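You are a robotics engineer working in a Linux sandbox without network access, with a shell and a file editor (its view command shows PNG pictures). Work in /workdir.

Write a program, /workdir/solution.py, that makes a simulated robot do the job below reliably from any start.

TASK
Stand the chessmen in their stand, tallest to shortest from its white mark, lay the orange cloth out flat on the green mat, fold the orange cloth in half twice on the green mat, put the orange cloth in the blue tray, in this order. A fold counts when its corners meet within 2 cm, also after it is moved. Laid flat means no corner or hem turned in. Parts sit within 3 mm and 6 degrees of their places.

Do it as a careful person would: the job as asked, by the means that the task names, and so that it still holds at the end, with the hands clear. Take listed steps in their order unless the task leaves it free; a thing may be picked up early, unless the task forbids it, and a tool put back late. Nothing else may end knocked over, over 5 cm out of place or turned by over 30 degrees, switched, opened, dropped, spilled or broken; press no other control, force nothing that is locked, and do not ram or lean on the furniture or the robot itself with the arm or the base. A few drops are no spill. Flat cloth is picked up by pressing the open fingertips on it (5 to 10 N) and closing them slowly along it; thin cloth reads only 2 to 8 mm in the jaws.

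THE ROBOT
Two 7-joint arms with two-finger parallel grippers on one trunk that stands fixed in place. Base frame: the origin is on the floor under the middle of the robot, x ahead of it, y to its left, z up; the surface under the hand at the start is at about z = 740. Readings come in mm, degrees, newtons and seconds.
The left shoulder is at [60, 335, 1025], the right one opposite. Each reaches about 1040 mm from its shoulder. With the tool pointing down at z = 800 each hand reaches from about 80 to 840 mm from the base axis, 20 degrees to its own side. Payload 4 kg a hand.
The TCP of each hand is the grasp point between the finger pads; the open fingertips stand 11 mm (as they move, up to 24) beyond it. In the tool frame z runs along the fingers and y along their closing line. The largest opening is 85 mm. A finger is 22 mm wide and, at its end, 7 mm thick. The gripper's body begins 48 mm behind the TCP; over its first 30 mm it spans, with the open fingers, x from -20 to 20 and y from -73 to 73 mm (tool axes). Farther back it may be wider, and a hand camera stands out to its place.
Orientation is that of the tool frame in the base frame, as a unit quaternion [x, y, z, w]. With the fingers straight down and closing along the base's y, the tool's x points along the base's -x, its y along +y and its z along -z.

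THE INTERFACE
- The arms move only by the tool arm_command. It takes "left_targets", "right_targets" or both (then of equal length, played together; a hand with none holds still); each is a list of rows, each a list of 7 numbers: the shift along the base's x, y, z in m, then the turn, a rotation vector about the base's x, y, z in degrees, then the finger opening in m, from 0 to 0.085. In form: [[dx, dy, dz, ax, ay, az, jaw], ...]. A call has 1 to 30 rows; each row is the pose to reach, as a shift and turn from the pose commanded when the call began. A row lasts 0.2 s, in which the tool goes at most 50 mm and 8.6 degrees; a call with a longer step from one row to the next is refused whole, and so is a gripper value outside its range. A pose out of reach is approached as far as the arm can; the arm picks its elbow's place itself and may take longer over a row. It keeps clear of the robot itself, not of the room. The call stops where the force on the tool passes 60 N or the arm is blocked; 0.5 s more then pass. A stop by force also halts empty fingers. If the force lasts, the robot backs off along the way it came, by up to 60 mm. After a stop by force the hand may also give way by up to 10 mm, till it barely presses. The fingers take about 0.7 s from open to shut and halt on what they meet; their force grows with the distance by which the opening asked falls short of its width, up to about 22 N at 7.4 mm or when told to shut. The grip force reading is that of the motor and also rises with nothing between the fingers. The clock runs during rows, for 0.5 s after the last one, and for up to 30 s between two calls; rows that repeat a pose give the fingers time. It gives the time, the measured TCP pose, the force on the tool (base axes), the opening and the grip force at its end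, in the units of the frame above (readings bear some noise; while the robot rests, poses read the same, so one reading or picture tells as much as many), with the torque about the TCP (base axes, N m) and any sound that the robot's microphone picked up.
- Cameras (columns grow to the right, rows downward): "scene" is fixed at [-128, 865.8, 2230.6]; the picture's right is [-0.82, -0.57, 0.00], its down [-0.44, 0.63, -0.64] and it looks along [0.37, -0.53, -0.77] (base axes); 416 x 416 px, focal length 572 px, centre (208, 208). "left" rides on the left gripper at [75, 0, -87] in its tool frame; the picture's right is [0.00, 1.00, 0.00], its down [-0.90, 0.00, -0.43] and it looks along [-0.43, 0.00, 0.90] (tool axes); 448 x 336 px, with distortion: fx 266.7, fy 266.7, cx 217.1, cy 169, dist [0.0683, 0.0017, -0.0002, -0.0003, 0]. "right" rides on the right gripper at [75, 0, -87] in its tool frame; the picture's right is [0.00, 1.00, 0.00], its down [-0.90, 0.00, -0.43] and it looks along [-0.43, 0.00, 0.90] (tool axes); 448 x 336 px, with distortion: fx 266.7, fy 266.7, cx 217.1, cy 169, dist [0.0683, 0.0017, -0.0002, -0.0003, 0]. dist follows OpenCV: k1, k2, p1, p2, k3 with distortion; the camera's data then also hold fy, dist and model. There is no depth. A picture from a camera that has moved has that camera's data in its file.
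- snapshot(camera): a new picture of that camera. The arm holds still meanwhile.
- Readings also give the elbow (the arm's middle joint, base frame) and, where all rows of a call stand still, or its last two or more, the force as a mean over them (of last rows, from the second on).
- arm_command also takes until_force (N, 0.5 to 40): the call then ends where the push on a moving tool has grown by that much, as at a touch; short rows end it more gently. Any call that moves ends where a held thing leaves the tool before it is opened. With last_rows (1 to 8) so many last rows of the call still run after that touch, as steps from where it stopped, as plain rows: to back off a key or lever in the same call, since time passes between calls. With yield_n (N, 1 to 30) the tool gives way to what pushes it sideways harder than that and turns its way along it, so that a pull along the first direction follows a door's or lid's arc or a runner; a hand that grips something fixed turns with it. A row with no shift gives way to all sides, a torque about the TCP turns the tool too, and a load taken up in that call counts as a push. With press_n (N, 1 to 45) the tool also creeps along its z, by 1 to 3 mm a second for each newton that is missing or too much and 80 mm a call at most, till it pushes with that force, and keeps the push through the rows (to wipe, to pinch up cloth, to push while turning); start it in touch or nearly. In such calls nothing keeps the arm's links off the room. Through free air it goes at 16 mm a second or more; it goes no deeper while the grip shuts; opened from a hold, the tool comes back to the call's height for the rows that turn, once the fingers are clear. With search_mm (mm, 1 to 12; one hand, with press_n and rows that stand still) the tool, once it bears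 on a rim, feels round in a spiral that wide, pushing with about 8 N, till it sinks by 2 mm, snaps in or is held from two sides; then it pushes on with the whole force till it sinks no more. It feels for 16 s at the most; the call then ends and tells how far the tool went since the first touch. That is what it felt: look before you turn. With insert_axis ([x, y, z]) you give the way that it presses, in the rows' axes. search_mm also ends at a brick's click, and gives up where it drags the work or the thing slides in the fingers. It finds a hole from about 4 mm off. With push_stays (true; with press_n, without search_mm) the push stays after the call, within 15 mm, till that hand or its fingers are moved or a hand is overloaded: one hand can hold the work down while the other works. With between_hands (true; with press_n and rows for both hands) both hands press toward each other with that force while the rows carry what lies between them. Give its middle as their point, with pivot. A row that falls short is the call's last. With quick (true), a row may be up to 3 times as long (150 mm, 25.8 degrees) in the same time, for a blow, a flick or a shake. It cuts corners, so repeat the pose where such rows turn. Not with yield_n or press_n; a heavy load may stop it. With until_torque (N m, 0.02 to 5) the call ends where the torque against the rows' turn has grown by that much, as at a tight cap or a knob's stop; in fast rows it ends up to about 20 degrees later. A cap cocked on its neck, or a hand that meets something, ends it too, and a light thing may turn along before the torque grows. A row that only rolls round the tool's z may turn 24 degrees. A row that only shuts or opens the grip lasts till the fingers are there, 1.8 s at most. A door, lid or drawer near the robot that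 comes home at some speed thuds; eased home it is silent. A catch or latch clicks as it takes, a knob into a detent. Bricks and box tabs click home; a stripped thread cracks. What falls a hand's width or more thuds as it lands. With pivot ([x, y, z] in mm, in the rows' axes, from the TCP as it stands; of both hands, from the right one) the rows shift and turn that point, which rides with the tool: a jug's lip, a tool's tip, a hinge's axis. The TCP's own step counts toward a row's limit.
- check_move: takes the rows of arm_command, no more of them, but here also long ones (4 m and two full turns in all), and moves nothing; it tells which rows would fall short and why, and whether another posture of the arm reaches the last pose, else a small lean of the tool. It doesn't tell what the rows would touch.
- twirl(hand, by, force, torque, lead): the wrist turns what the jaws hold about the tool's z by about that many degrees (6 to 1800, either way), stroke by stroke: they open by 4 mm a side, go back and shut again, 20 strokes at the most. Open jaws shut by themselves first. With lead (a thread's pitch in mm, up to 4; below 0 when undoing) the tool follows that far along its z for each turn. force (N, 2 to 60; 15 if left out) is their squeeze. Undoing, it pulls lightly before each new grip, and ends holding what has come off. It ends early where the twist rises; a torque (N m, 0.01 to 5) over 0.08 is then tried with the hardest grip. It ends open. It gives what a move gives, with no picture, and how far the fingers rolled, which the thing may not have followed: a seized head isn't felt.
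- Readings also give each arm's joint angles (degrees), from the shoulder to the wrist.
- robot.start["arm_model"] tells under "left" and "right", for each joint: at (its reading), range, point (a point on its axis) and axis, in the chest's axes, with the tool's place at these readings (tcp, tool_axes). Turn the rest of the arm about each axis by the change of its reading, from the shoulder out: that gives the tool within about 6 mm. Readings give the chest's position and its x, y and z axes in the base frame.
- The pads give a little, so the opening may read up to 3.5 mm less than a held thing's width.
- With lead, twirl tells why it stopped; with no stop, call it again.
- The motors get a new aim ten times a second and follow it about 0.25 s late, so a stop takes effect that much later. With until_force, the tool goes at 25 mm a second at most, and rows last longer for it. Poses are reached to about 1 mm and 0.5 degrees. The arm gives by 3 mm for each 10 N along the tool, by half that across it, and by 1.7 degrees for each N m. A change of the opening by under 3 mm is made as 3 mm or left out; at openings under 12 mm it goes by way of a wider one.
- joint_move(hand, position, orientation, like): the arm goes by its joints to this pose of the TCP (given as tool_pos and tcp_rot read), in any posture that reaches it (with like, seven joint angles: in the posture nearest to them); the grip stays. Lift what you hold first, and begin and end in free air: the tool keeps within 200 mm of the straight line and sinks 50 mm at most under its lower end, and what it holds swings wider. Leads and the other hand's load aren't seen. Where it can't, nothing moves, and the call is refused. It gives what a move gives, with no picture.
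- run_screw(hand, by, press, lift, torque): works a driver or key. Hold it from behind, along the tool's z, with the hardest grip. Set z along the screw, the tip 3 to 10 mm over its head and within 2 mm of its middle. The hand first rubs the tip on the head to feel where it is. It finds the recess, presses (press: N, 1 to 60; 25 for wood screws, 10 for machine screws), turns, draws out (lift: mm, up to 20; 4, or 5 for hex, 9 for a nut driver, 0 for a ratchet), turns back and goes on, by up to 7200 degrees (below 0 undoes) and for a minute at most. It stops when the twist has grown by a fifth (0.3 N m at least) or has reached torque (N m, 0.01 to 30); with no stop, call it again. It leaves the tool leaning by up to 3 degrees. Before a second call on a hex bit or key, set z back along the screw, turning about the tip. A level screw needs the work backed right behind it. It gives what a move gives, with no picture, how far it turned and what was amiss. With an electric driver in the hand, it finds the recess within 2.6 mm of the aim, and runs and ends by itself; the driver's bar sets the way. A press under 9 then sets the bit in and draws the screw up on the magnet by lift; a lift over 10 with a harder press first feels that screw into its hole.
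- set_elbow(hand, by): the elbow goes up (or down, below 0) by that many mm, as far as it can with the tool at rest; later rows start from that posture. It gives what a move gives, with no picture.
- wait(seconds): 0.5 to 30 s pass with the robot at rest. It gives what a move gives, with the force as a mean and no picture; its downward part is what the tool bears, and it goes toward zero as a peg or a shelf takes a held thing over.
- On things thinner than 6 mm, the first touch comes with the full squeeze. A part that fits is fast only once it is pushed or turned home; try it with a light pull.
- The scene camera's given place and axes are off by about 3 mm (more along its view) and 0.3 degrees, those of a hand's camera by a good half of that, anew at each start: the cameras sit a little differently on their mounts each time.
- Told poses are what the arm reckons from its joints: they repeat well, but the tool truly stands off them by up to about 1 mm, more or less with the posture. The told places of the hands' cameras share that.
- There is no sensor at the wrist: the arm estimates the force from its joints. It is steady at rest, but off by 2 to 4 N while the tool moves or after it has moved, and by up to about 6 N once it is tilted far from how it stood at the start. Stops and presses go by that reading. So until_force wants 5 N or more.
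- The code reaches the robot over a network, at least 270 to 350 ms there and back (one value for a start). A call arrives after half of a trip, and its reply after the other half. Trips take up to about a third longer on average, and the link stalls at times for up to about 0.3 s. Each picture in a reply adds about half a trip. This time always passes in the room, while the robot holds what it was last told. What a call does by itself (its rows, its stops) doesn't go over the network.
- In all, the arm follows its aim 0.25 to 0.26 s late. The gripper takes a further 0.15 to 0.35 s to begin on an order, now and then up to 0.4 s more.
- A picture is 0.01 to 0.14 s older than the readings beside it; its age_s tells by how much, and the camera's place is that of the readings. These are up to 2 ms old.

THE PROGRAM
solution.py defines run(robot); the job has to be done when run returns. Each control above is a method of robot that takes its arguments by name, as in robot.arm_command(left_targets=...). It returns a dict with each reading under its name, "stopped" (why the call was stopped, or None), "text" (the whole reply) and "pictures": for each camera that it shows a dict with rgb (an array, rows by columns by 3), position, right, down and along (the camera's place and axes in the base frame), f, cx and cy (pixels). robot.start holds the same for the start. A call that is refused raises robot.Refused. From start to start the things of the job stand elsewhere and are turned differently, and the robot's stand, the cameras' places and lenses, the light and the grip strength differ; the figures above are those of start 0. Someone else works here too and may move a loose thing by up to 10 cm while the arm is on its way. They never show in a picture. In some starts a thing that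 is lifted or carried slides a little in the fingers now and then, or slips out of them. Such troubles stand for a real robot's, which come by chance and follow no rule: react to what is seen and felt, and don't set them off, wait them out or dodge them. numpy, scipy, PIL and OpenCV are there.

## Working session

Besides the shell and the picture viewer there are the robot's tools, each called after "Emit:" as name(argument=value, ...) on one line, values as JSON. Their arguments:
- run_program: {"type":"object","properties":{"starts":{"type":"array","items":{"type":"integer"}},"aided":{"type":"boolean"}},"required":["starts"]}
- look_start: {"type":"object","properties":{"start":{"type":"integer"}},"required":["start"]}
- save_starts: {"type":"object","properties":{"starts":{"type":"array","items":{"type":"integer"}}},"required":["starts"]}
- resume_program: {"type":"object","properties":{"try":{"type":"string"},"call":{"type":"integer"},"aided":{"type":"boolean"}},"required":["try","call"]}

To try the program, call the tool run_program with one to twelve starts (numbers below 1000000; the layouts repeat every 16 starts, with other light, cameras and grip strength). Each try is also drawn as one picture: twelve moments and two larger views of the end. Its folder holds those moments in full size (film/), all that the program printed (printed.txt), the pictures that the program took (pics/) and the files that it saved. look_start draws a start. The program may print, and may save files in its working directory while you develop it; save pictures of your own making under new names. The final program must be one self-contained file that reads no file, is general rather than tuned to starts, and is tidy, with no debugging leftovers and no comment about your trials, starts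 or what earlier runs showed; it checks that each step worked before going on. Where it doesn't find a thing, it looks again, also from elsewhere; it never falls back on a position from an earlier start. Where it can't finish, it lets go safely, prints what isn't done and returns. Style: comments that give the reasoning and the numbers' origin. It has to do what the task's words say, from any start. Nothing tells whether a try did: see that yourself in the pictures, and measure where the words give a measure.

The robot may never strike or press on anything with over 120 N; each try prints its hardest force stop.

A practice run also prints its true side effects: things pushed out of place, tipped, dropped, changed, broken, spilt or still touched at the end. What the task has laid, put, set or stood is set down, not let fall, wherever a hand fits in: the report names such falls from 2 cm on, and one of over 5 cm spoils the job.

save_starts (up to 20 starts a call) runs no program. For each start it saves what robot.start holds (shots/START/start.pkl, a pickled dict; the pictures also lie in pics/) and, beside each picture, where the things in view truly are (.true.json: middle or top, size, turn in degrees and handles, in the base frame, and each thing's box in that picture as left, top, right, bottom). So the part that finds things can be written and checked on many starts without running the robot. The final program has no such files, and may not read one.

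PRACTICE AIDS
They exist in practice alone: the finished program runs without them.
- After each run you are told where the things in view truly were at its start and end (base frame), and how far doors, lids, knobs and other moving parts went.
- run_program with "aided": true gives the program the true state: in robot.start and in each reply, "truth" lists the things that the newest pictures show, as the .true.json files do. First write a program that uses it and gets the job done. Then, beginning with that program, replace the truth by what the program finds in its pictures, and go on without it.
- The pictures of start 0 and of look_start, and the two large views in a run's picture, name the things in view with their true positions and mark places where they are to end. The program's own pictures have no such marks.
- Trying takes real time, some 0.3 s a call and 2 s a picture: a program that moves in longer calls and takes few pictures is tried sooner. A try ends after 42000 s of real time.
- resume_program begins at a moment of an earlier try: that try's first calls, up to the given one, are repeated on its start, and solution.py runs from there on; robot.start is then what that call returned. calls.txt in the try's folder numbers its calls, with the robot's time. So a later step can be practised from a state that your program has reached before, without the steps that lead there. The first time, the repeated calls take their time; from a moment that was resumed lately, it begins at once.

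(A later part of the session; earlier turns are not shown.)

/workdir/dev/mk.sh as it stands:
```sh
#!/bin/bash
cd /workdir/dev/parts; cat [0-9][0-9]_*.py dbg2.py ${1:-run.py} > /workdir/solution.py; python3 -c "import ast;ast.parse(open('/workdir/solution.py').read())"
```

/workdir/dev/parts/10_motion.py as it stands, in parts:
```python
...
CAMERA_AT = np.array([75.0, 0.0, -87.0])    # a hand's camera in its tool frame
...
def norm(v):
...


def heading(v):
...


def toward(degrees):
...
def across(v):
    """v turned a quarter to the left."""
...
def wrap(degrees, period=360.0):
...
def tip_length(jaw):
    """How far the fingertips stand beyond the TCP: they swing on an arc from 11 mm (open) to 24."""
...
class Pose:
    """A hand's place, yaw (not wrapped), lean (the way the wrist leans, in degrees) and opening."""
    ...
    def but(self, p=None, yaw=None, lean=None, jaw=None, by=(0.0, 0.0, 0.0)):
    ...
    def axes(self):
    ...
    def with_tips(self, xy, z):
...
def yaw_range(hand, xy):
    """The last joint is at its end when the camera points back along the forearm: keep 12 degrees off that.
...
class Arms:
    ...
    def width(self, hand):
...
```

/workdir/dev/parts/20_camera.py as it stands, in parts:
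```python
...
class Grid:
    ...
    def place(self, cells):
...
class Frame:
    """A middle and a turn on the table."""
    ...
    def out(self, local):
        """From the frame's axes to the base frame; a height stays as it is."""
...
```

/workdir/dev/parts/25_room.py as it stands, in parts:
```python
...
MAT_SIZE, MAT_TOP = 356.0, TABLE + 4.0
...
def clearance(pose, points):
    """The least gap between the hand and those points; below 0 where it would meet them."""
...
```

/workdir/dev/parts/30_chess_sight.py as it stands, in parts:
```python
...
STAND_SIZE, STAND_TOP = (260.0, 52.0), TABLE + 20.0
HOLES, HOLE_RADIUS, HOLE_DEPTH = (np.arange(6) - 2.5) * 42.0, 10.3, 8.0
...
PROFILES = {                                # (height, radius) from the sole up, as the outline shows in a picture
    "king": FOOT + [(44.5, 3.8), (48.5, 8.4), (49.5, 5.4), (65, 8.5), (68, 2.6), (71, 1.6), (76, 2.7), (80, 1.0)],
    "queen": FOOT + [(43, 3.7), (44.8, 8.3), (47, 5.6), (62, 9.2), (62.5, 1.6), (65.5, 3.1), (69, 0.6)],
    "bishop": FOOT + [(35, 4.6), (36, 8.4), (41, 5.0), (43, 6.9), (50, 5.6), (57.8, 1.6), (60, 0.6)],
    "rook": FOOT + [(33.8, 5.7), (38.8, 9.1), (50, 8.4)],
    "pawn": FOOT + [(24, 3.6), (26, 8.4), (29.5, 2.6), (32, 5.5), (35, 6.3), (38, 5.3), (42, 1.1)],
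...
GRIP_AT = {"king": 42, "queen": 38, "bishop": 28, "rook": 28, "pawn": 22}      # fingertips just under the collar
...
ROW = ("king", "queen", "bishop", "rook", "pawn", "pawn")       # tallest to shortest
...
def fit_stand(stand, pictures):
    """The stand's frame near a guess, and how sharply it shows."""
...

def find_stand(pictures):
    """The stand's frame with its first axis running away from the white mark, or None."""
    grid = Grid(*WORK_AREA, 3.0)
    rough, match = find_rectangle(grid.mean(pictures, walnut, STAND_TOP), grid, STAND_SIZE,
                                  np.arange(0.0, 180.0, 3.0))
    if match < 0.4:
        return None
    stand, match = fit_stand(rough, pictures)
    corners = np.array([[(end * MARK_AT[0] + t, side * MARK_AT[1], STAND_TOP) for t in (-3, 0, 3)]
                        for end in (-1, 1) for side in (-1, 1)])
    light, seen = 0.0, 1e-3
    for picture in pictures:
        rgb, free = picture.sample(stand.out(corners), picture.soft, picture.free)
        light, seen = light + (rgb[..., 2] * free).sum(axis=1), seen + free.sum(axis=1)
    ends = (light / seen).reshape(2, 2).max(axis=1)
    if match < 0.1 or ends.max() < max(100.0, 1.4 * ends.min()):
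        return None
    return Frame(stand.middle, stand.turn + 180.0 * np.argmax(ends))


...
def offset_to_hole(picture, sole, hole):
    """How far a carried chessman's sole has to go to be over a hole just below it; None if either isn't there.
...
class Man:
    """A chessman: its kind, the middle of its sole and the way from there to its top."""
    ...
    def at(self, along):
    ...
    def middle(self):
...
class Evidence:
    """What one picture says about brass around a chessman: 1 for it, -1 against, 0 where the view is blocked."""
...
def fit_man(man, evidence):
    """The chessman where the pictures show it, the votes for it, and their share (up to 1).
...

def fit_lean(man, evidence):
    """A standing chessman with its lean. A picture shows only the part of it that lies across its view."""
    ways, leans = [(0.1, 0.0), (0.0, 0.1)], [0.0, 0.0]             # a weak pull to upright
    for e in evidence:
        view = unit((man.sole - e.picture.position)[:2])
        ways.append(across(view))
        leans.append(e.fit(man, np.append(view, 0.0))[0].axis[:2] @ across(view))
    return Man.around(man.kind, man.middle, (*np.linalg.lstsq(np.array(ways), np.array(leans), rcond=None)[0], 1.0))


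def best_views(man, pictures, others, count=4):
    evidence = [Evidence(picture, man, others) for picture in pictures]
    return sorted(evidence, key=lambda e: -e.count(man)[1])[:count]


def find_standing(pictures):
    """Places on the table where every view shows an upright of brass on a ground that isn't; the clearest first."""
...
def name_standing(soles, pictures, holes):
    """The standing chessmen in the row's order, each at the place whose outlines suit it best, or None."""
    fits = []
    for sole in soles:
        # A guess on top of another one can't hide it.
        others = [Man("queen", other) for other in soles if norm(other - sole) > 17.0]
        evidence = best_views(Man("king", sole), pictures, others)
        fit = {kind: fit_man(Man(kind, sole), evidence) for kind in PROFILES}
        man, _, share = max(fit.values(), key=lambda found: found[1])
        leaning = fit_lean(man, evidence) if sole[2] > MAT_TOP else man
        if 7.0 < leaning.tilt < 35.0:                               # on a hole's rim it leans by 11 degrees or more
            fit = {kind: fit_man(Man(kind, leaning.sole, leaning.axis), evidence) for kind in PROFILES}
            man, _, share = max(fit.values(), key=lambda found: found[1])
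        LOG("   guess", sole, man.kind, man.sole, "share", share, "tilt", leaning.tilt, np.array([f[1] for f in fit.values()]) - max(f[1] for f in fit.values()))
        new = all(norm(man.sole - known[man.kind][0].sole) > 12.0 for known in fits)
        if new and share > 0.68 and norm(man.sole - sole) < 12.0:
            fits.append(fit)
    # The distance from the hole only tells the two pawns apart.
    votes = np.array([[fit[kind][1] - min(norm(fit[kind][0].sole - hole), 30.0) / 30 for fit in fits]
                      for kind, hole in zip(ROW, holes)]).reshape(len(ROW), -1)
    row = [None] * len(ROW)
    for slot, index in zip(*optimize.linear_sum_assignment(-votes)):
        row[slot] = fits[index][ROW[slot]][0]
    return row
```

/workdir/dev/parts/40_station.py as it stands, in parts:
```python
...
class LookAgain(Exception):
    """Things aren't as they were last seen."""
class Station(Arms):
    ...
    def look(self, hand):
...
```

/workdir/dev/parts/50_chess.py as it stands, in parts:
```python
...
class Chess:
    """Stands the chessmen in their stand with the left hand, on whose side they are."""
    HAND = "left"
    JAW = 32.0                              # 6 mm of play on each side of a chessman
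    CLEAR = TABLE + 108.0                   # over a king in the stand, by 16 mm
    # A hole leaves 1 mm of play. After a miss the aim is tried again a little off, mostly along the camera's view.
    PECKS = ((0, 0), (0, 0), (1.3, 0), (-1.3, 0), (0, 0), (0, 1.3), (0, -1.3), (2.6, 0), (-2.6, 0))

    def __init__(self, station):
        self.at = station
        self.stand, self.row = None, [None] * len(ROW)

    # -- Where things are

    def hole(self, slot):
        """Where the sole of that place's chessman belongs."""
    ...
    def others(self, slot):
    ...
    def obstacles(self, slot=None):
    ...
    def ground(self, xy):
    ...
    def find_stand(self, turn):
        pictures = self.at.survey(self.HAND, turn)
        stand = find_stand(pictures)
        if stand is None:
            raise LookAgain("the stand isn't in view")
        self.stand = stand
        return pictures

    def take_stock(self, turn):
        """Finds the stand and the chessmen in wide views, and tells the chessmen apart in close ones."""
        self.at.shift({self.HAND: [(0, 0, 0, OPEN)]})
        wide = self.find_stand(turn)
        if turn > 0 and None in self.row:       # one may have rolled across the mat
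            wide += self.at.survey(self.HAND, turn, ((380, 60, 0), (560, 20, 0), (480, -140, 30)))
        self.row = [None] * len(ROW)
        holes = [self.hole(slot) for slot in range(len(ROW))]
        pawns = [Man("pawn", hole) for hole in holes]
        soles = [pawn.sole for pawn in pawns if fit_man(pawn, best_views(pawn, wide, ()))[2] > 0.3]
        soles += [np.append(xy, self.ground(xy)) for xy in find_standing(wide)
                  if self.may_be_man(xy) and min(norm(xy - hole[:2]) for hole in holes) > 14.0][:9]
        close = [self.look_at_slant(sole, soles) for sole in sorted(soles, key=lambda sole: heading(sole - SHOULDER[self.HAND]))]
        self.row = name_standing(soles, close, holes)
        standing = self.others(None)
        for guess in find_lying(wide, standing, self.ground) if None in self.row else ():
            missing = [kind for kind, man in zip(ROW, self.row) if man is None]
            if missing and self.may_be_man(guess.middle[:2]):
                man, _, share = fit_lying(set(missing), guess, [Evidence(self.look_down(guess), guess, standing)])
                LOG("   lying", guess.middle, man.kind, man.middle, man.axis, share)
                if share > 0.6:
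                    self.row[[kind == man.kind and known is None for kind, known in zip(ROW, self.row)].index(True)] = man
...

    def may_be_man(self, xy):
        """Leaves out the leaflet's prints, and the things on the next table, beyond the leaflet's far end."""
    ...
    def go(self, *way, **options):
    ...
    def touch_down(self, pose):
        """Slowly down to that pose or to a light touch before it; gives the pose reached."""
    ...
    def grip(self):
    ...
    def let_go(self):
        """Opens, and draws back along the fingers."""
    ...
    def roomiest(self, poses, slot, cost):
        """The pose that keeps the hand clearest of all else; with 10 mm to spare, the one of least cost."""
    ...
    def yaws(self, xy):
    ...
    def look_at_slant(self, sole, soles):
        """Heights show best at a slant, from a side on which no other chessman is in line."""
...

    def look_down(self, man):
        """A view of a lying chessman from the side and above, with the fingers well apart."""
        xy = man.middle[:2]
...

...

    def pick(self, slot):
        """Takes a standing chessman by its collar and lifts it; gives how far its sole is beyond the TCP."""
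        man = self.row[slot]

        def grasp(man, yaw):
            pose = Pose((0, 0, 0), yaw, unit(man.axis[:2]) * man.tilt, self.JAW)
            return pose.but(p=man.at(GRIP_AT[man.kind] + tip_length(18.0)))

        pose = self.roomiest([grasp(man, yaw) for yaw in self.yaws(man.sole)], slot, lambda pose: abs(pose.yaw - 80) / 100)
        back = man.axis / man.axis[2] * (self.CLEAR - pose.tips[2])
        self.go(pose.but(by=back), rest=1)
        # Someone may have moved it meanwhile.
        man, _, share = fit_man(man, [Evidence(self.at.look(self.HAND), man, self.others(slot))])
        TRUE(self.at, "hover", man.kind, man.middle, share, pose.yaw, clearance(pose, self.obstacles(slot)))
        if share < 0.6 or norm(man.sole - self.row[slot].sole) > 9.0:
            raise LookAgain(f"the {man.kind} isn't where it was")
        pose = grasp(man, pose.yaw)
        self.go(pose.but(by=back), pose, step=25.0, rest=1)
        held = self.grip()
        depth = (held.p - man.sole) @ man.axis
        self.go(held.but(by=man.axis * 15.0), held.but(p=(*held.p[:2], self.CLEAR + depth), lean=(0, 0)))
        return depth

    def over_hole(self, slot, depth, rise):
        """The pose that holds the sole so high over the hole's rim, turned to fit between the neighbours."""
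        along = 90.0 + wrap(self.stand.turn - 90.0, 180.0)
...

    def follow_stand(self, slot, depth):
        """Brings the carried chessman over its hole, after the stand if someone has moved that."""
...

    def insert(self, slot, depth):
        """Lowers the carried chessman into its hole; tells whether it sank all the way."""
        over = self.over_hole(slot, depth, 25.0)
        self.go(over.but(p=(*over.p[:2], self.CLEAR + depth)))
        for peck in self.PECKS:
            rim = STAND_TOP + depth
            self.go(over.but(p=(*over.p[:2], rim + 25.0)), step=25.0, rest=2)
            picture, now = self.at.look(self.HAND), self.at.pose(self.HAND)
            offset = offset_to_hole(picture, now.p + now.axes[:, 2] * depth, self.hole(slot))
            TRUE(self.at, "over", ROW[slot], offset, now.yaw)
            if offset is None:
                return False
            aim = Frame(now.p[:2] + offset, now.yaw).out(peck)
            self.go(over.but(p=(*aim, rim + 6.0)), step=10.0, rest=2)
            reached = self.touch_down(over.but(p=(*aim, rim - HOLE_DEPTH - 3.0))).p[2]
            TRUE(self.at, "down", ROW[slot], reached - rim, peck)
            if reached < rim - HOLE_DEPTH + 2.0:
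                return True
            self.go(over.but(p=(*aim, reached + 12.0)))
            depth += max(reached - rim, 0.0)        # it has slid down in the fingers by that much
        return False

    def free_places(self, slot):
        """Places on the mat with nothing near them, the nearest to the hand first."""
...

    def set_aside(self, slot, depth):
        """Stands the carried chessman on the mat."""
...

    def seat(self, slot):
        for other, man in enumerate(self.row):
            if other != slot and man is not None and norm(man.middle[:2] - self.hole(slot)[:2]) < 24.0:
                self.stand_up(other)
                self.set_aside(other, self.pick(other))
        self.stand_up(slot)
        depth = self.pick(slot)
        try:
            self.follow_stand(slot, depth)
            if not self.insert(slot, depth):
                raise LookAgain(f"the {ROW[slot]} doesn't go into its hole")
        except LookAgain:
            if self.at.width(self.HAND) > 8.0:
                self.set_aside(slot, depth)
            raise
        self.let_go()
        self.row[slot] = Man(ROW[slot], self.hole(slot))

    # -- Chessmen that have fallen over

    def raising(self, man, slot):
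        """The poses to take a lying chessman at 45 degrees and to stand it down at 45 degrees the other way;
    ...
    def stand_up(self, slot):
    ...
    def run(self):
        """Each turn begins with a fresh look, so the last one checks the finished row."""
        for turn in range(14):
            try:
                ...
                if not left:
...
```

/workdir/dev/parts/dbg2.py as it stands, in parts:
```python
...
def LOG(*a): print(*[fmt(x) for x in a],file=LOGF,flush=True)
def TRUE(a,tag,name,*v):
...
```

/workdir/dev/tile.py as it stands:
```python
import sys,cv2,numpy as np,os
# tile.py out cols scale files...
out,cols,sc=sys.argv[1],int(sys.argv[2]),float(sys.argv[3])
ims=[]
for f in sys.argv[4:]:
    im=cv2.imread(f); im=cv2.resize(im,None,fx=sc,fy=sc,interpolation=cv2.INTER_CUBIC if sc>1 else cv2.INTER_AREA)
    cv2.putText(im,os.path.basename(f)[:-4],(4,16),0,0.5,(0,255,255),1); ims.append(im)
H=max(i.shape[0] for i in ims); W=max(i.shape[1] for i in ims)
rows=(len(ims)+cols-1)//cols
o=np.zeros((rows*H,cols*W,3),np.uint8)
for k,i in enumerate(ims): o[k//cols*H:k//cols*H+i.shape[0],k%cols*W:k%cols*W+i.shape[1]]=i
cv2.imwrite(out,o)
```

```bash
cd /workdir && python3 - <<'E'
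s=open('dev/parts/30_chess_sight.py').read()
a=s.index('def fit_lean'); b=s.index('def best_views')
s=s[:a]+'''def fit_kinds(sole, evidence):
    """Each kind's fit at that place. One that has caught on a hole's rim leans by about 15 degrees."""
    def most(fit):
        return max(fit.values(), key=lambda found: found[1])

    fit = {kind: fit_man(Man(kind, sole), evidence) for kind in PROFILES}
    if sole[2] > MAT_TOP and most(fit)[2] > 0.4:
        leaning = max(({kind: fit_man(Man(kind, sole, (*toward(way) * 0.27, 1.0)), evidence) for kind in PROFILES}
                       for way in range(0, 360, 45)), key=lambda fit: most(fit)[1])
        LOG("   lean", most(leaning)[1] / most(fit)[1])
        if most(leaning)[1] > 1.03 * most(fit)[1]:
            fit = leaning
    return fit, most(fit)


'''+s[b:]
a=s.index('        evidence = best_views(Man("king", sole), pictures, others)'); b=s.index('        LOG("   guess"')
s=s[:a]+'''        fit, (man, _, share) = fit_kinds(sole, best_views(Man("king", sole), pictures, others))
'''+s[b:]
s=s.replace('"tilt", leaning.tilt','"tilt", man.tilt').replace("share > 0.68","share > 0.72")
s=s.replace('''def find_stand(pictures):
    """The stand's frame with its first axis running away from the white mark, or None."""''','''def find_stand(pictures, before=None):
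    """The stand's frame with its first axis running away from the white mark, or None.
    Where the king hides the mark, the stand as it was seen before tells which end that is."""''')
s=s.replace('''    if match < 0.1 or ends.max() < max(100.0, 1.4 * ends.min()):
        return None
    return Frame(stand.middle, stand.turn + 180.0 * np.argmax(ends))
''','''    LOG("   stand", match, ends)
    if match > 0.1 and ends.max() > max(100.0, 1.4 * ends.min()):
        return Frame(stand.middle, stand.turn + 180.0 * np.argmax(ends))
    if match > 0.1 and before is not None:
        return Frame(stand.middle, before.turn + wrap(stand.turn - before.turn, 180.0))
    return None
''')
open('dev/parts/30_chess_sight.py','w').write(s)

s=open('dev/parts/50_chess.py').read()
s=s.replace("stand = find_stand(pictures)","stand = find_stand(pictures, self.stand)")
a=s.index('        pawns = [Man("pawn", hole)'); b=s.index('        self.row = name_standing')
s=s[:a]+'''        fits = [fit_man(pawn, best_views(pawn, wide, ())) for pawn in (Man("pawn", hole) for hole in holes)]
        filled = [hole for hole, (pawn, _, share) in zip(holes, fits) if share > 0.3 and norm(pawn.sole - hole) < 10.0]
        loose = [np.append(xy, self.ground(xy)) for xy in find_standing(wide)
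                 if self.may_be_man(xy) and min(norm(xy - hole[:2]) for hole in holes) > 14.0][:9]
        soles = filled + loose
        close = [self.look_at_slant(sole, soles) for sole in sorted(loose, key=lambda sole: sole[1])]
        close += [self.look_at_row(along) for along in (-170.0, -85.0, 0.0, 85.0, 170.0) if filled]
'''+s[b:]
s=s.replace('''    def look_down(self, man):''','''    def look_at_row(self, along):
        """A view from beside the stand. Views from beyond its ends show a lean that those from its middle don't."""
        camera = min((self.stand.out((along, side)) for side in (-110.0, 110.0)), key=lambda xy: xy[0])
        yaw = np.clip(heading(self.stand.out((0.5 * along, 0.0)) - camera), *yaw_range(self.HAND, camera))
        self.go(Pose((0, 0, 0), yaw).with_tips(camera + toward(yaw) * CAMERA_AT[0], self.CLEAR), rest=1)
        return self.at.look(self.HAND)

    def look_down(self, man):''')
a=s.index('    def pick(self'); b=s.index('    def over_hole')
s=s[:a]+'''    def pick(self, slot):
        """Takes a standing chessman by its collar and lifts it; gives how far its sole is below the TCP."""
        man = self.row[slot]

        def grasp(man, yaw):
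            xy = man.at(0.6 * GRIP_AT[man.kind])[:2]
            return Pose((*xy, man.sole[2] + GRIP_AT[man.kind] + tip_length(18.0)), yaw, jaw=self.JAW)

        # One that leans has to lean along the gap between the fingers.
        pose = self.roomiest([grasp(man, yaw) for yaw in self.yaws(man.sole)], slot,
                             lambda pose: abs(pose.yaw - 80) / 100 + 80 * abs(across(toward(pose.yaw)) @ man.axis[:2]))
        self.go(pose.with_tips(pose.p[:2], self.CLEAR), rest=1)
        # Someone may have moved it meanwhile.
        man, _, share = fit_man(man, [Evidence(self.at.look(self.HAND), man, self.others(slot))])
        TRUE(self.at, "hover", man.kind, man.middle, share, pose.yaw, clearance(pose, self.obstacles(slot)))
        if share < 0.6 or norm(man.sole - self.row[slot].sole) > 9.0:
            raise LookAgain(f"the {man.kind} isn't where it was")
        pose = grasp(man, pose.yaw)
        self.go(pose.with_tips(pose.p[:2], self.CLEAR), pose, step=25.0, rest=1)
        held = self.grip()
        depth = held.p[2] - man.sole[2]
        self.go(held.but(p=(*held.p[:2], self.CLEAR + depth)))
        return depth

'''+s[b:]
a=s.index('    def insert(self'); b=s.index('    def free_places')
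s=s[:a]+'''    def insert(self, slot, depth):
        """Lowers the carried chessman into its hole; tells whether it sank all the way."""
        over, rim = self.over_hole(slot, depth, 25.0), STAND_TOP + depth
        self.go(over.but(p=(*over.p[:2], self.CLEAR + depth)))
        for peck in self.PECKS:
            self.go(over, step=25.0, rest=2)
            picture, now = self.at.look(self.HAND), self.at.pose(self.HAND)
            offset = offset_to_hole(picture, now.p + now.axes[:, 2] * depth, self.hole(slot))
            TRUE(self.at, "over", ROW[slot], offset, now.yaw)
            if offset is None:
                return False
            aim = Frame(now.p[:2] + offset, now.yaw).out(peck)
            self.go(over.but(p=(*aim, rim + 6.0)), step=10.0, rest=2)
            sunk = rim - self.touch_down(over.but(p=(*aim, rim - HOLE_DEPTH - 3.0))).p[2]
            TRUE(self.at, "down", ROW[slot], sunk, peck)
            if sunk > HOLE_DEPTH - 1.1:
                return True
            self.go(over.but(p=(*aim, rim + 14.0)))
            if abs(sunk) > 2.5:             # neither on the rim nor home: it has slid or turned in the fingers
                return False
        return False

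'''+s[b:]
s=s.replace("PECKS = ((0, 0), (0, 0), (1.3, 0), (-1.3, 0), (0, 0), (0, 1.3), (0, -1.3), (2.6, 0), (-2.6, 0))","PECKS = ((0, 0), (0, 0), (1.3, 0), (-1.3, 0), (0, 1.3), (0, -1.3))")
a=s.index('    def seat(self'); b=s.index('    # -- Chessmen that have fallen over')
s=s[:a]+'''    def seat(self, slot):
        for other, man in enumerate(self.row):
            in_the_way = other != slot and man is not None and norm(man.middle[:2] - self.hole(slot)[:2]) < 24.0
            if in_the_way or other == slot and 6.0 < man.tilt and not man.lies:     # on the mat it rights itself
                self.stand_up(other)
                self.set_aside(other, self.pick(other))
        for _ in range(3):
            self.stand_up(slot)
            depth = self.pick(slot)
            try:
                self.follow_stand(slot, depth)
                if self.insert(slot, depth):
                    self.let_go()
                    self.row[slot] = Man(ROW[slot], self.hole(slot))
                    return
            finally:
                if self.at.jaw[self.HAND] == 0.0 and self.at.width(self.HAND) > 8.0:
                    self.set_aside(slot, depth)
        raise LookAgain(f"the {ROW[slot]} doesn't go into its hole")

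'''+s[b:]
s=s.replace("for turn in range(14):","for turn in range(16):")
open('dev/parts/50_chess.py','w').write(s)
E
dev/mk.sh
```

```text
(no output)
```

Emit:
run_program(starts=[39,44,45,46,47], aided=true)

```text
start 39: the program ran to its end; ended at 225 s after 145 calls; force stops 0; side effects: none; picture: runs/031_start39/film.png
truly, at the start (base frame, mm): walnut display stand middle [632.0, 274.0, 750.0], turned 83.0 degrees; brass king middle [460.0, 176.0, 780.0], turned -68.0 degrees; brass queen middle [511.0, 408.0, 775.0], turned -110.0 degrees; brass bishop middle [389.0, 122.0, 770.0], turned -43.0 degrees; brass rook middle [338.0, 299.0, 765.0], turned 0.0 degrees; brass pawn middle [520.0, 131.0, 761.0], turned -165.0 degrees; brass pawn middle [480.0, 282.0, 761.0], turned 21.0 degrees; orange cloth middle [754.0, -445.0, 756.0], its own corners [[665.0, -385.0, 741.0], [659.0, -484.0, 741.0], [867.0, -455.0, 741.0], [746.0, -359.0, 742.0]], 35% lying open; green mat top [512.0, -80.0, 744.0], turned 90.0 degrees; blue tray top [448.0, -380.0, 744.0], turned 88.0 degrees; chessmen leaflet middle [786.0, 220.0, 873.0], turned -90.0 degrees; blue tray middle [448.0, -380.0, 752.0], turned -92.0 degrees
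truly, at the end (base frame, mm): walnut display stand middle [632.0, 274.0, 750.0], turned 83.0 degrees; brass king middle [619.0, 170.0, 792.0], turned -67.0 degrees; brass queen middle [625.0, 212.0, 787.0], turned -106.0 degrees; brass bishop middle [630.0, 253.0, 782.0], turned -39.0 degrees; brass rook middle [635.0, 295.0, 777.0], turned 4.0 degrees; brass pawn middle [641.0, 337.0, 773.0], turned -160.0 degrees; brass pawn middle [646.0, 379.0, 773.0], turned 23.0 degrees; orange cloth middle [754.0, -445.0, 756.0], its own corners [[665.0, -385.0, 741.0], [659.0, -484.0, 741.0], [867.0, -455.0, 741.0], [746.0, -359.0, 742.0]], 35% lying open; green mat top [512.0, -80.0, 744.0], turned 90.0 degrees; blue tray top [448.0, -380.0, 744.0], turned 88.0 degrees; chessmen leaflet middle [786.0, 220.0, 873.0], turned -90.0 degrees; blue tray middle [448.0, -380.0, 752.0], turned -92.0 degrees; red tape gun middle [409.0, 697.0, 769.0], turned 5.0 degrees
chess done 224.0

start 44: the program ran to its end; ended at 220 s after 143 calls; force stops 0; side effects: none; picture: runs/031_start44/film.png
truly, at the start (base frame, mm): walnut display stand middle [620.0, 333.0, 750.0], turned 80.0 degrees; brass king middle [417.0, 270.0, 780.0], turned -74.0 degrees; brass queen middle [460.0, 439.0, 775.0], turned 49.0 degrees; brass bishop middle [423.0, 177.0, 770.0], turned 160.0 degrees; brass rook middle [510.0, 329.0, 765.0], turned 44.0 degrees; brass pawn middle [344.0, 212.0, 761.0], turned 3.0 degrees; brass pawn middle [513.0, 195.0, 761.0], turned -101.0 degrees; orange cloth middle [741.0, -383.0, 756.0], its own corners [[718.0, -296.0, 741.0], [638.0, -363.0, 741.0], [834.0, -431.0, 741.0], [763.0, -299.0, 743.0]], 31% lying open; green mat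 top [512.0, -30.0, 744.0], turned 90.0 degrees; blue tray top [436.0, -353.0, 744.0], turned 84.0 degrees; blue tray middle [436.0, -353.0, 752.0], turned -96.0 degrees; chessmen leaflet middle [786.0, 270.0, 873.0], turned -90.0 degrees
truly, at the end (base frame, mm): walnut display stand middle [620.0, 334.0, 750.0], turned 80.0 degrees; brass king middle [603.0, 230.0, 792.0], turned -75.0 degrees; brass rook middle [624.0, 355.0, 777.0], turned 42.0 degrees; brass pawn middle [638.0, 437.0, 773.0], turned 6.0 degrees; brass pawn middle [631.0, 396.0, 773.0], turned -102.0 degrees; orange cloth middle [741.0, -383.0, 756.0], its own corners [[718.0, -296.0, 741.0], [638.0, -363.0, 741.0], [834.0, -431.0, 741.0], [763.0, -299.0, 743.0]], 31% lying open; green mat top [512.0, -30.0, 744.0], turned 90.0 degrees; blue tray top [436.0, -353.0, 744.0], turned 84.0 degrees; red tape gun middle [409.0, 747.0, 769.0], turned 5.0 degrees; blue tray middle [436.0, -353.0, 752.0], turned -96.0 degrees; chessmen leaflet middle [786.0, 270.0, 873.0], turned -90.0 degrees
chess done 219.8

start 45: the program ran to its end; ended at 401 s after 244 calls; force stops 0; side effects: none; picture: runs/031_start45/film.png
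truly, at the start (base frame, mm): walnut display stand middle [526.0, 282.0, 750.0], turned -90.0 degrees; brass king middle [452.0, 253.0, 780.0], turned -95.0 degrees; brass queen middle [369.0, 173.0, 775.0], turned -166.0 degrees; brass bishop middle [319.0, 184.0, 770.0], turned 99.0 degrees; brass rook middle [377.0, 296.0, 765.0], turned 82.0 degrees; brass pawn middle [384.0, 125.0, 761.0], turned -10.0 degrees; orange cloth middle [657.0, -364.0, 759.0], its own corners [[540.0, -345.0, 741.0], [588.0, -419.0, 755.0], [703.0, -331.0, 770.0], [669.0, -264.0, 748.0]], 26% lying open; green mat top [462.0, -80.0, 744.0], turned 90.0 degrees; blue tray top [425.0, -435.0, 744.0], turned 82.0 degrees; chessmen leaflet middle [736.0, 220.0, 873.0], turned -90.0 degrees; blue tray middle [425.0, -435.0, 752.0], turned -98.0 degrees
truly, at the end (base frame, mm): walnut display stand middle [526.0, 282.0, 750.0], turned -89.0 degrees; brass king middle [526.0, 387.0, 792.0], turned -81.0 degrees; brass queen middle [526.0, 345.0, 787.0], turned -157.0 degrees; brass bishop middle [527.0, 303.0, 782.0], turned 5.0 degrees; brass rook middle [527.0, 261.0, 777.0], turned 89.0 degrees; brass pawn middle [527.0, 219.0, 773.0], turned -1.0 degrees; brass pawn middle [528.0, 177.0, 773.0], turned -61.0 degrees; orange cloth middle [657.0, -364.0, 759.0], its own corners [[540.0, -345.0, 741.0], [588.0, -419.0, 755.0], [703.0, -331.0, 770.0], [669.0, -264.0, 748.0]], 26% lying open; green mat top [462.0, -80.0, 744.0], turned 90.0 degrees; blue tray top [425.0, -435.0, 744.0], turned 82.0 degrees; chessmen leaflet middle [736.0, 220.0, 873.0], turned -90.0 degrees; blue tray middle [425.0, -435.0, 752.0], turned -98.0 degrees
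chess done 400.8

start 46: the program ran to its end; ended at 410 s after 251 calls; force stops 0; side effects: none; picture: runs/031_start46/film.png
truly, at the start (base frame, mm): walnut display stand middle [583.0, 457.0, 750.0], turned 78.0 degrees; brass king middle [429.0, 284.0, 780.0], turned -89.0 degrees; brass queen middle [638.0, 286.0, 775.0], turned 62.0 degrees; brass bishop middle [485.0, 311.0, 770.0], turned -155.0 degrees; brass rook middle [464.0, 428.0, 765.0], turned -13.0 degrees; brass pawn middle [604.0, 217.0, 761.0], turned -40.0 degrees; brass pawn middle [437.0, 513.0, 761.0], turned 89.0 degrees; orange cloth middle [818.0, -307.0, 757.0], its own corners [[725.0, -247.0, 741.0], [720.0, -332.0, 758.0], [920.0, -340.0, 741.0], [826.0, -214.0, 744.0]], 32% lying open; green mat top [562.0, 20.0, 744.0], turned 90.0 degrees; blue tray top [508.0, -328.0, 744.0], turned 73.0 degrees; blue tray middle [508.0, -328.0, 752.0], turned -107.0 degrees; chessmen leaflet middle [836.0, 320.0, 873.0], turned -90.0 degrees
truly, at the end (base frame, mm): walnut display stand middle [583.0, 457.0, 750.0], turned 78.0 degrees; brass king middle [561.0, 355.0, 792.0], turned -89.0 degrees; brass queen middle [570.0, 395.0, 787.0], turned 59.0 degrees; brass bishop middle [579.0, 437.0, 782.0], turned -156.0 degrees; brass rook middle [587.0, 478.0, 777.0], turned -22.0 degrees; brass pawn middle [596.0, 519.0, 773.0], turned -50.0 degrees; brass pawn middle [604.0, 560.0, 773.0], turned 87.0 degrees; orange cloth middle [818.0, -307.0, 757.0], its own corners [[725.0, -247.0, 741.0], [720.0, -332.0, 758.0], [920.0, -340.0, 741.0], [826.0, -214.0, 744.0]], 32% lying open; green mat top [562.0, 20.0, 744.0], turned 90.0 degrees; blue tray top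 [508.0, -328.0, 744.0], turned 73.0 degrees; red tape gun middle [458.0, 797.0, 769.0], turned 5.0 degrees; blue tray middle [508.0, -328.0, 752.0], turned -107.0 degrees; brown carton back top flap middle [503.0, 1055.0, 751.0], turned to 0.0 degrees (shut 90.0, open 0.0); brown carton back wall middle [420.0, 1055.0, 751.0], turned to 178.0 degrees (shut 90.0, open 0.0)
truly, parts that move: brown carton back top flap turns from 90 (shut) to 0 (open) degrees: 0 at the start, 0 to 0 on the way, 0 at the end; brown carton back wall turns from 90 (shut) to 0 (open) degrees: 178 at the start, 178 to 178 on the way, 178 at the end
chess done 409.5

start 47: the program ran to its end; ended at 261 s after 159 calls; force stops 0; side effects: none; picture: runs/031_start47/film.png
truly, at the start (base frame, mm): walnut display stand middle [581.0, 254.0, 750.0], turned -86.0 degrees; brass king middle [513.0, 174.0, 780.0], turned -118.0 degrees; brass queen middle [508.0, 242.0, 775.0], turned 51.0 degrees; brass bishop middle [392.0, 238.0, 770.0], turned 110.0 degrees; brass rook middle [653.0, 248.0, 765.0], turned -158.0 degrees; brass pawn middle [641.0, 90.0, 761.0], turned 85.0 degrees; brass pawn middle [410.0, 285.0, 761.0], turned 20.0 degrees; orange cloth middle [749.0, -473.0, 758.0], its own corners [[706.0, -395.0, 745.0], [662.0, -476.0, 758.0], [846.0, -508.0, 741.0], [745.0, -391.0, 753.0]], 28% lying open; green mat top [562.0, -130.0, 744.0], turned 90.0 degrees; blue tray top [511.0, -456.0, 744.0], turned 79.0 degrees; blue tray middle [511.0, -456.0, 752.0], turned -101.0 degrees; chessmen leaflet middle [836.0, 170.0, 873.0], turned -90.0 degrees
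truly, at the end (base frame, mm): walnut display stand middle [581.0, 255.0, 750.0], turned -86.0 degrees; brass king middle [573.0, 359.0, 792.0], turned -106.0 degrees; brass queen middle [576.0, 317.0, 787.0], turned 65.0 degrees; brass bishop middle [580.0, 275.0, 782.0], turned 126.0 degrees; brass rook middle [583.0, 234.0, 777.0], turned -140.0 degrees; brass pawn middle [589.0, 150.0, 773.0], turned 99.0 degrees; brass pawn middle [587.0, 192.0, 773.0], turned 38.0 degrees; orange cloth middle [749.0, -473.0, 758.0], its own corners [[706.0, -395.0, 745.0], [662.0, -476.0, 758.0], [846.0, -508.0, 741.0], [745.0, -391.0, 753.0]], 28% lying open; green mat top [562.0, -130.0, 744.0], turned 90.0 degrees; blue tray top [511.0, -456.0, 744.0], turned 79.0 degrees; chessmen leaflet middle [836.0, 170.0, 873.0], turned -90.0 degrees; blue tray middle [511.0, -456.0, 752.0], turned -101.0 degrees
chess done 260.1
```

```bash
cd /workdir; for s in 45 46 47; do echo "== $s"; grep -E "^(LOOK|lies|carry|raised|put|down)" runs/031_start$s/log.txt | cut -c1-150; done; cat runs/031*/log.txt | grep -E "lean" | awk '{print $2}' | sort -n | tail -5 | tr '\n' ' '; cat runs/031*/log.txt | grep -E " stand [0-9]" | cut -c1-40 | tr '\n' ';'
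```

```text
== 45
LOOK AGAIN stopped in row 3 (left hand): the held thing left the tool; the commanded pose is now the measured one brass t72 [451.8 252.5 913.1] w0.0 |
down king t126 [525.4 387.1 818.3] w17.3 7.90 [0 0] | [[[526. 282. 750.] -90.00] [[525. 387. 792.] 0]]
down queen t148 [525.8 345.2 813.4] w18.2 8.40 [0 0] | [[[526. 282. 750.] -90.00] [[526. 345. 787.] 0]]
LOOK AGAIN stopped in row 3 (left hand): the held thing left the tool; the commanded pose is now the measured one brass t160 [319. 183. 899.7] w0.0 | 
down rook t234 [526.5 261.1 811.3] w18.9 0.80 [0 0] | [[[526. 282. 750.] -90.00] [[526. 261. 784.] 0]]
down rook t241 [526.5 261.1 810.9] w18.9 1.20 [0 0] | [[[526. 282. 750.] -90.00] [[527. 261. 784.] 1]]
down rook t248 [527.2 261.9 804.6] w18.9 7.50 [1.30 0] | [[[526. 282. 750.] -89.00] [[527. 262. 777.] 2]]
down pawn t272 [526.9 218.6 805.6] w16.6 1.00 [0 0] | [[[526. 282. 750.] -89.00] [[527. 219. 780.] 0]]
down pawn t280 [527.3 219.3 798.7] w16.6 7.90 [0 0] | [[[526. 282. 750.] -89.00] [[527. 219. 773.] 0]]
down pawn t302 [527.6 176.7 797.7] w16.6 8.00 [0 0] | [[[526. 282. 750.] -89.00] [[527. 219. 773.] 0] [[528. 177. 773.] 0]]
lies bishop t307 [380.2 235. 858.6] w85.1 [386.4 200.7 749. ] [1. 0.2 0. ] 0.84 | [[[526. 282. 750.] -89.00] [[386. 201. 749.] 93]]
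carry bishop t307 [380.2 235. 858.6] w85.1 [393.2 202.1 766. ] 11.88 91.83 | [[[526. 282. 750.] -89.00] [[386. 201. 749.] 93]]
lies bishop t329 [358.5 65.6 858.5] w84.8 [372.8 36. 753. ] [0.9 0.5 0. ] 0.97 | [[[526. 282. 750.] -89.00] [[373. 36. 753.] 93]]
raised bishop t344 [364. 30.5 801.3] w16.6 | [[[526. 282. 750.] -89.00] [[380. 40. 785.] 1]]
put bishop t347 [364.6 31.7 790.4] w16.6 0.52 | [[[526. 282. 750.] -89.00] [[381. 41. 774.] 0]]
down bishop t370 [526.2 302.5 803.9] w16.6 7.90 [0 0] | [[[526. 282. 750.] -89.00] [[526. 303. 782.] 1]]
== 46
down king t80 [561.8 354.1 817.1] w17.2 8.10 [0 0] | [[[583. 457. 750.] 78.00] [[562. 354. 792.] 0]]
down queen t101 [571.2 394.7 813.8] w18.5 8.00 [0 0] | [[[583. 457. 750.] 78.00] [[571. 395. 787.] 1]]
down bishop t124 [580.3 435.9 804. ] w16.4 8.00 [0 0] | [[[583. 457. 750.] 78.00] [[580. 436. 782.] 2]]
down rook t146 [588.4 479.2 803.3] w18.9 8.00 [0 0] | [[[583. 457. 750.] 78.00] [[588. 478. 777.] 1]]
down pawn t171 [596.1 519.3 798.3] w16.8 8.20 [0 0] | [[[583. 457. 750.] 78.00] [[596. 519. 773.] 1] [[437. 513. 761.] 0]]
down pawn t193 [605.6 561.1 804.5] w16.8 1.40 [0 0] | [[[583. 457. 750.] 78.00] [[596. 519. 773.] 0] [[605. 560. 780.] 1]]
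down pawn t201 [605.5 561.6 797.8] w16.8 8.10 [0 0] | [[[583. 457. 750.] 78.00] [[596. 519. 773.] 0] [[605. 560. 773.] 1]]
down queen t283 [570.1 395.7 814.2] w18.5 8.10 [0 0] | [[[583. 457. 750.] 78.00] [[570. 395. 787.] 0]]
down bishop t303 [578.9 437. 803.9] w16.4 7.80 [0 0] | [[[583. 457. 750.] 78.00] [[579. 437. 782.] 0]]
down rook t324 [588. 477.5 804.2] w18.5 7.90 [0 0] | [[[583. 457. 750.] 78.00] [[587. 478. 777.] 1]]
down pawn t345 [597.5 519.2 797.7] w16.8 8.20 [0 0] | [[[583. 457. 750.] 78.00] [[597. 518. 773.] 4] [[605. 560. 773.] 0]]
down pawn t366 [605.1 561.7 798.5] w16.8 8.30 [0 0] | [[[583. 457. 750.] 78.00] [[596. 519. 773.] 0] [[605. 560. 773.] 2]]
== 47
down king t88 [572.8 357.9 817.6] w17.6 8.10 [0 0] | [[[581. 254. 750.] -86.00] [[573. 359. 792.] 1]]
down queen t109 [575.4 315.6 813.6] w18.5 7.90 [0 0] | [[[581. 254. 750.] -86.00] [[576. 317. 787.] 1]]
down bishop t132 [579.7 273.2 803.7] w16.4 8.30 [0 0] | [[[581. 254. 750.] -86.00] [[580. 275. 782.] 1]]
down rook t153 [582.6 233.3 812.8] w18.5 0.00 [0 0] | [[[581. 254. 750.] -86.00] [[583. 235. 785.] 0]]
down rook t161 [582.7 232.3 804.8] w18.5 8.00 [0 0] | [[[581. 254. 750.] -86.00] [[583. 234. 777.] 0]]
down pawn t183 [586.4 190.5 798.8] w16.8 8.30 [0 0] | [[[581. 254. 750.] -86.00] [[641. 90. 761.] 0] [[587. 192. 773.] 0]]
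down pawn t206 [588.7 148.4 798.7] w16.8 8.10 [0 0] | [[[581. 254. 750.] -86.00] [[589. 150. 773.] 0] [[587. 192. 773.] 0]]
LOOK AGAIN the stand isn't in view brass t225 [515.9 404. 1059.7] w85.2 | [[[581. 255. 750.] -86.00] [[573. 359. 792.] 0] [[576. 317. 787.] 0] [[580. 
0.95 0.95 0.96 0.97 0.99  stand 0.27 [182.9 44.7]; stand 0.29 [119.5 42.7]; stand 0.26 [187.6 50. ]; stand 0.27 [108.3 47.4]; stand 0.20 [64.2 169.6]; stand 0.20 [67.9 178.8]; stand 0.21 [65.6 167.1]; stand 0.17 [61.6 177.5]; stand 0.26 [190.4 63.8]; stand 0.19 [115.4 59.4]; stand 0.29 [183.9 56.5]; stand 0.27 [61.8 174.9]; stand 0.07 [49. 80.2]; stand 0.33 [66.2 189.1];
```

```bash
cd /workdir && grep -E "guess| stand [0-9]|^above" runs/031_start46/log.txt | sed -n 8,26p | cut -c1-150
```

```text
above king t72 [561.5 353.2 911.9] w17.2 [584.2 456.4] 78.10 0.30 | [[[583. 457. 750.] 78.00] [[561. 353. 887.] 1]]
above queen t92 [571.5 394. 910.3] w18.5 [584. 456.2] 78.20 0.31 | [[[583. 457. 750.] 78.00] [[571. 394. 883.] 1]]
above bishop t115 [579.7 435.1 901.4] w16.4 [584. 456.4] 78.20 0.30 | [[[583. 457. 750.] 78.00] [[579. 435. 880.] 3]]
above rook t137 [589. 476.9 898.7] w18.9 [584. 456.8] 78.20 0.28 | [[[583. 457. 750.] 78.00] [[588. 476. 873.] 1]]
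above pawn t163 [597.9 518.5 894. ] w16.8 [584. 457.] 78.10 0.26 | [[[583. 457. 750.] 78.00] [[597. 518. 870.] 2] [[437. 513. 761.] 0]]
above pawn t185 [605.8 560. 893.7] w16.8 [584. 457.2] 78.00 0.28 | [[[583. 457. 750.] 78.00] [[596. 519. 773.] 0] [[605. 559. 869.] 0]]
 stand 0.19 [115.4 59.4]
 guess [568.3 387.5 752. ] queen [569.4 394. 752. ] share 0.89 tilt 0.00 [-629.7 0. -1330.9 -924. -3063. ]
 guess [576.9 428.6 752. ] bishop [578.5 434.8 752. ] share 0.88 tilt 0.00 [-1628.5 -1496.4 0. -458.6 -830.4]
 guess [585.5 469.8 752. ] rook [586.3 476.6 752. ] share 0.84 tilt 0.00 [-1773.7 -1376.1 -251.1 0. -1023.4]
 guess [594.1 510.9 752. ] pawn [596. 517.1 752. ] share 0.77 tilt 0.00 [-1531.7 -1590.1 -697.1 -1031.9 0. ]
 guess [602.7 552. 752. ] pawn [606. 558. 752.] share 0.85 tilt 0.00 [-1500.3 -1597. -722.9 -841.1 0. ]
 guess [608. 572. 760.] pawn [601.2 559.5 760. ] share 0.80 tilt 0.00 [-878.5 -631.9 -356.4 -524.4 0. ]
 guess [582. 442. 760.] bishop [572. 433.8 760. ] share 0.76 tilt 0.00 [-1943.4 -1788.3 0. -575.6 -383.6]
 guess [600. 526. 760.] pawn [591.2 517.6 760. ] share 0.79 tilt 0.00 [-1439.4 -1198.5 -461.4 -758.1 0. ]
above queen t275 [569.2 387.2 910.1] w18.5 [584. 456.4] 78.20 0.29 | [[[583. 457. 750.] 78.00] [[569. 387. 882.] 1]]
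above bishop t295 [580.4 435.8 898.8] w16.4 [584.2 456.8] 78.00 0.29 | [[[583. 457. 750.] 78.00] [[580. 436. 877.] 0]]
above rook t315 [589.3 477. 900. ] w18.9 [584. 456.8] 78.10 0.28 | [[[583. 457. 750.] 78.00] [[589. 477. 873.] 1]]
above pawn t336 [597.8 518.1 893.9] w16.8 [584. 457.2] 78.30 0.28 | [[[583. 457. 750.] 78.00] [[597. 518. 870.] 4] [[605. 560. 773.] 0]]
```

```bash
cd /workdir && python3 - <<'E'
s=open('dev/parts/30_chess_sight.py').read()
s=s.replace('''    stand, match = fit_stand(rough, pictures)
''','''    # Chessmen in it blur the rough place along its length.
    guesses = [Frame(rough.out((along, 0.0)), rough.turn) for along in (-14.0, -7.0, 0.0, 7.0, 14.0)] + [before or rough]
    stand, match = max((fit_stand(guess, pictures) for guess in guesses), key=lambda fit: fit[1])
''')
s=s.replace("norm(man.sole - known[man.kind][0].sole) > 12.0","norm((man.sole - known[man.kind][0].sole)[:2]) > 15.0")
open('dev/parts/30_chess_sight.py','w').write(s)
E
for r in 005 006 007 013 014; do echo $r $(ls runs/${r}_start0/pics/*.png | xargs -n1 basename | tr '\n' ' '); done; ls runs/007_start0/pics | tail -5
python3 dev/tile.py dev/v.png 3 1 $(ls runs/005_start0/pics/*.png | tail -n 3) $(ls runs/007_start0/pics/*.png | tail -n 3) $(ls runs/013_start0/pics/*.png | tail -n 2) $(ls runs/014_start0/pics/*.png | tail -n 1)
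```

```text
005 017_right.png 020_right.png 025_left.png 031_left.png 033_left.png 035_scene.png 037_left.png 039_left.png 040_scene.png
006 041_scene.png 048_left.png 049_right.png
007 048_right.png 054_right.png 058_scene.png 060_left.png 064_left.png 065_right.png 069_left.png
013 071_left.png 072_left.png 086_left.png
014 087_left.png 088_left.png 097_left.png 105_left.png
064_left.png
065_right.json
065_right.png
069_left.json
069_left.png
```

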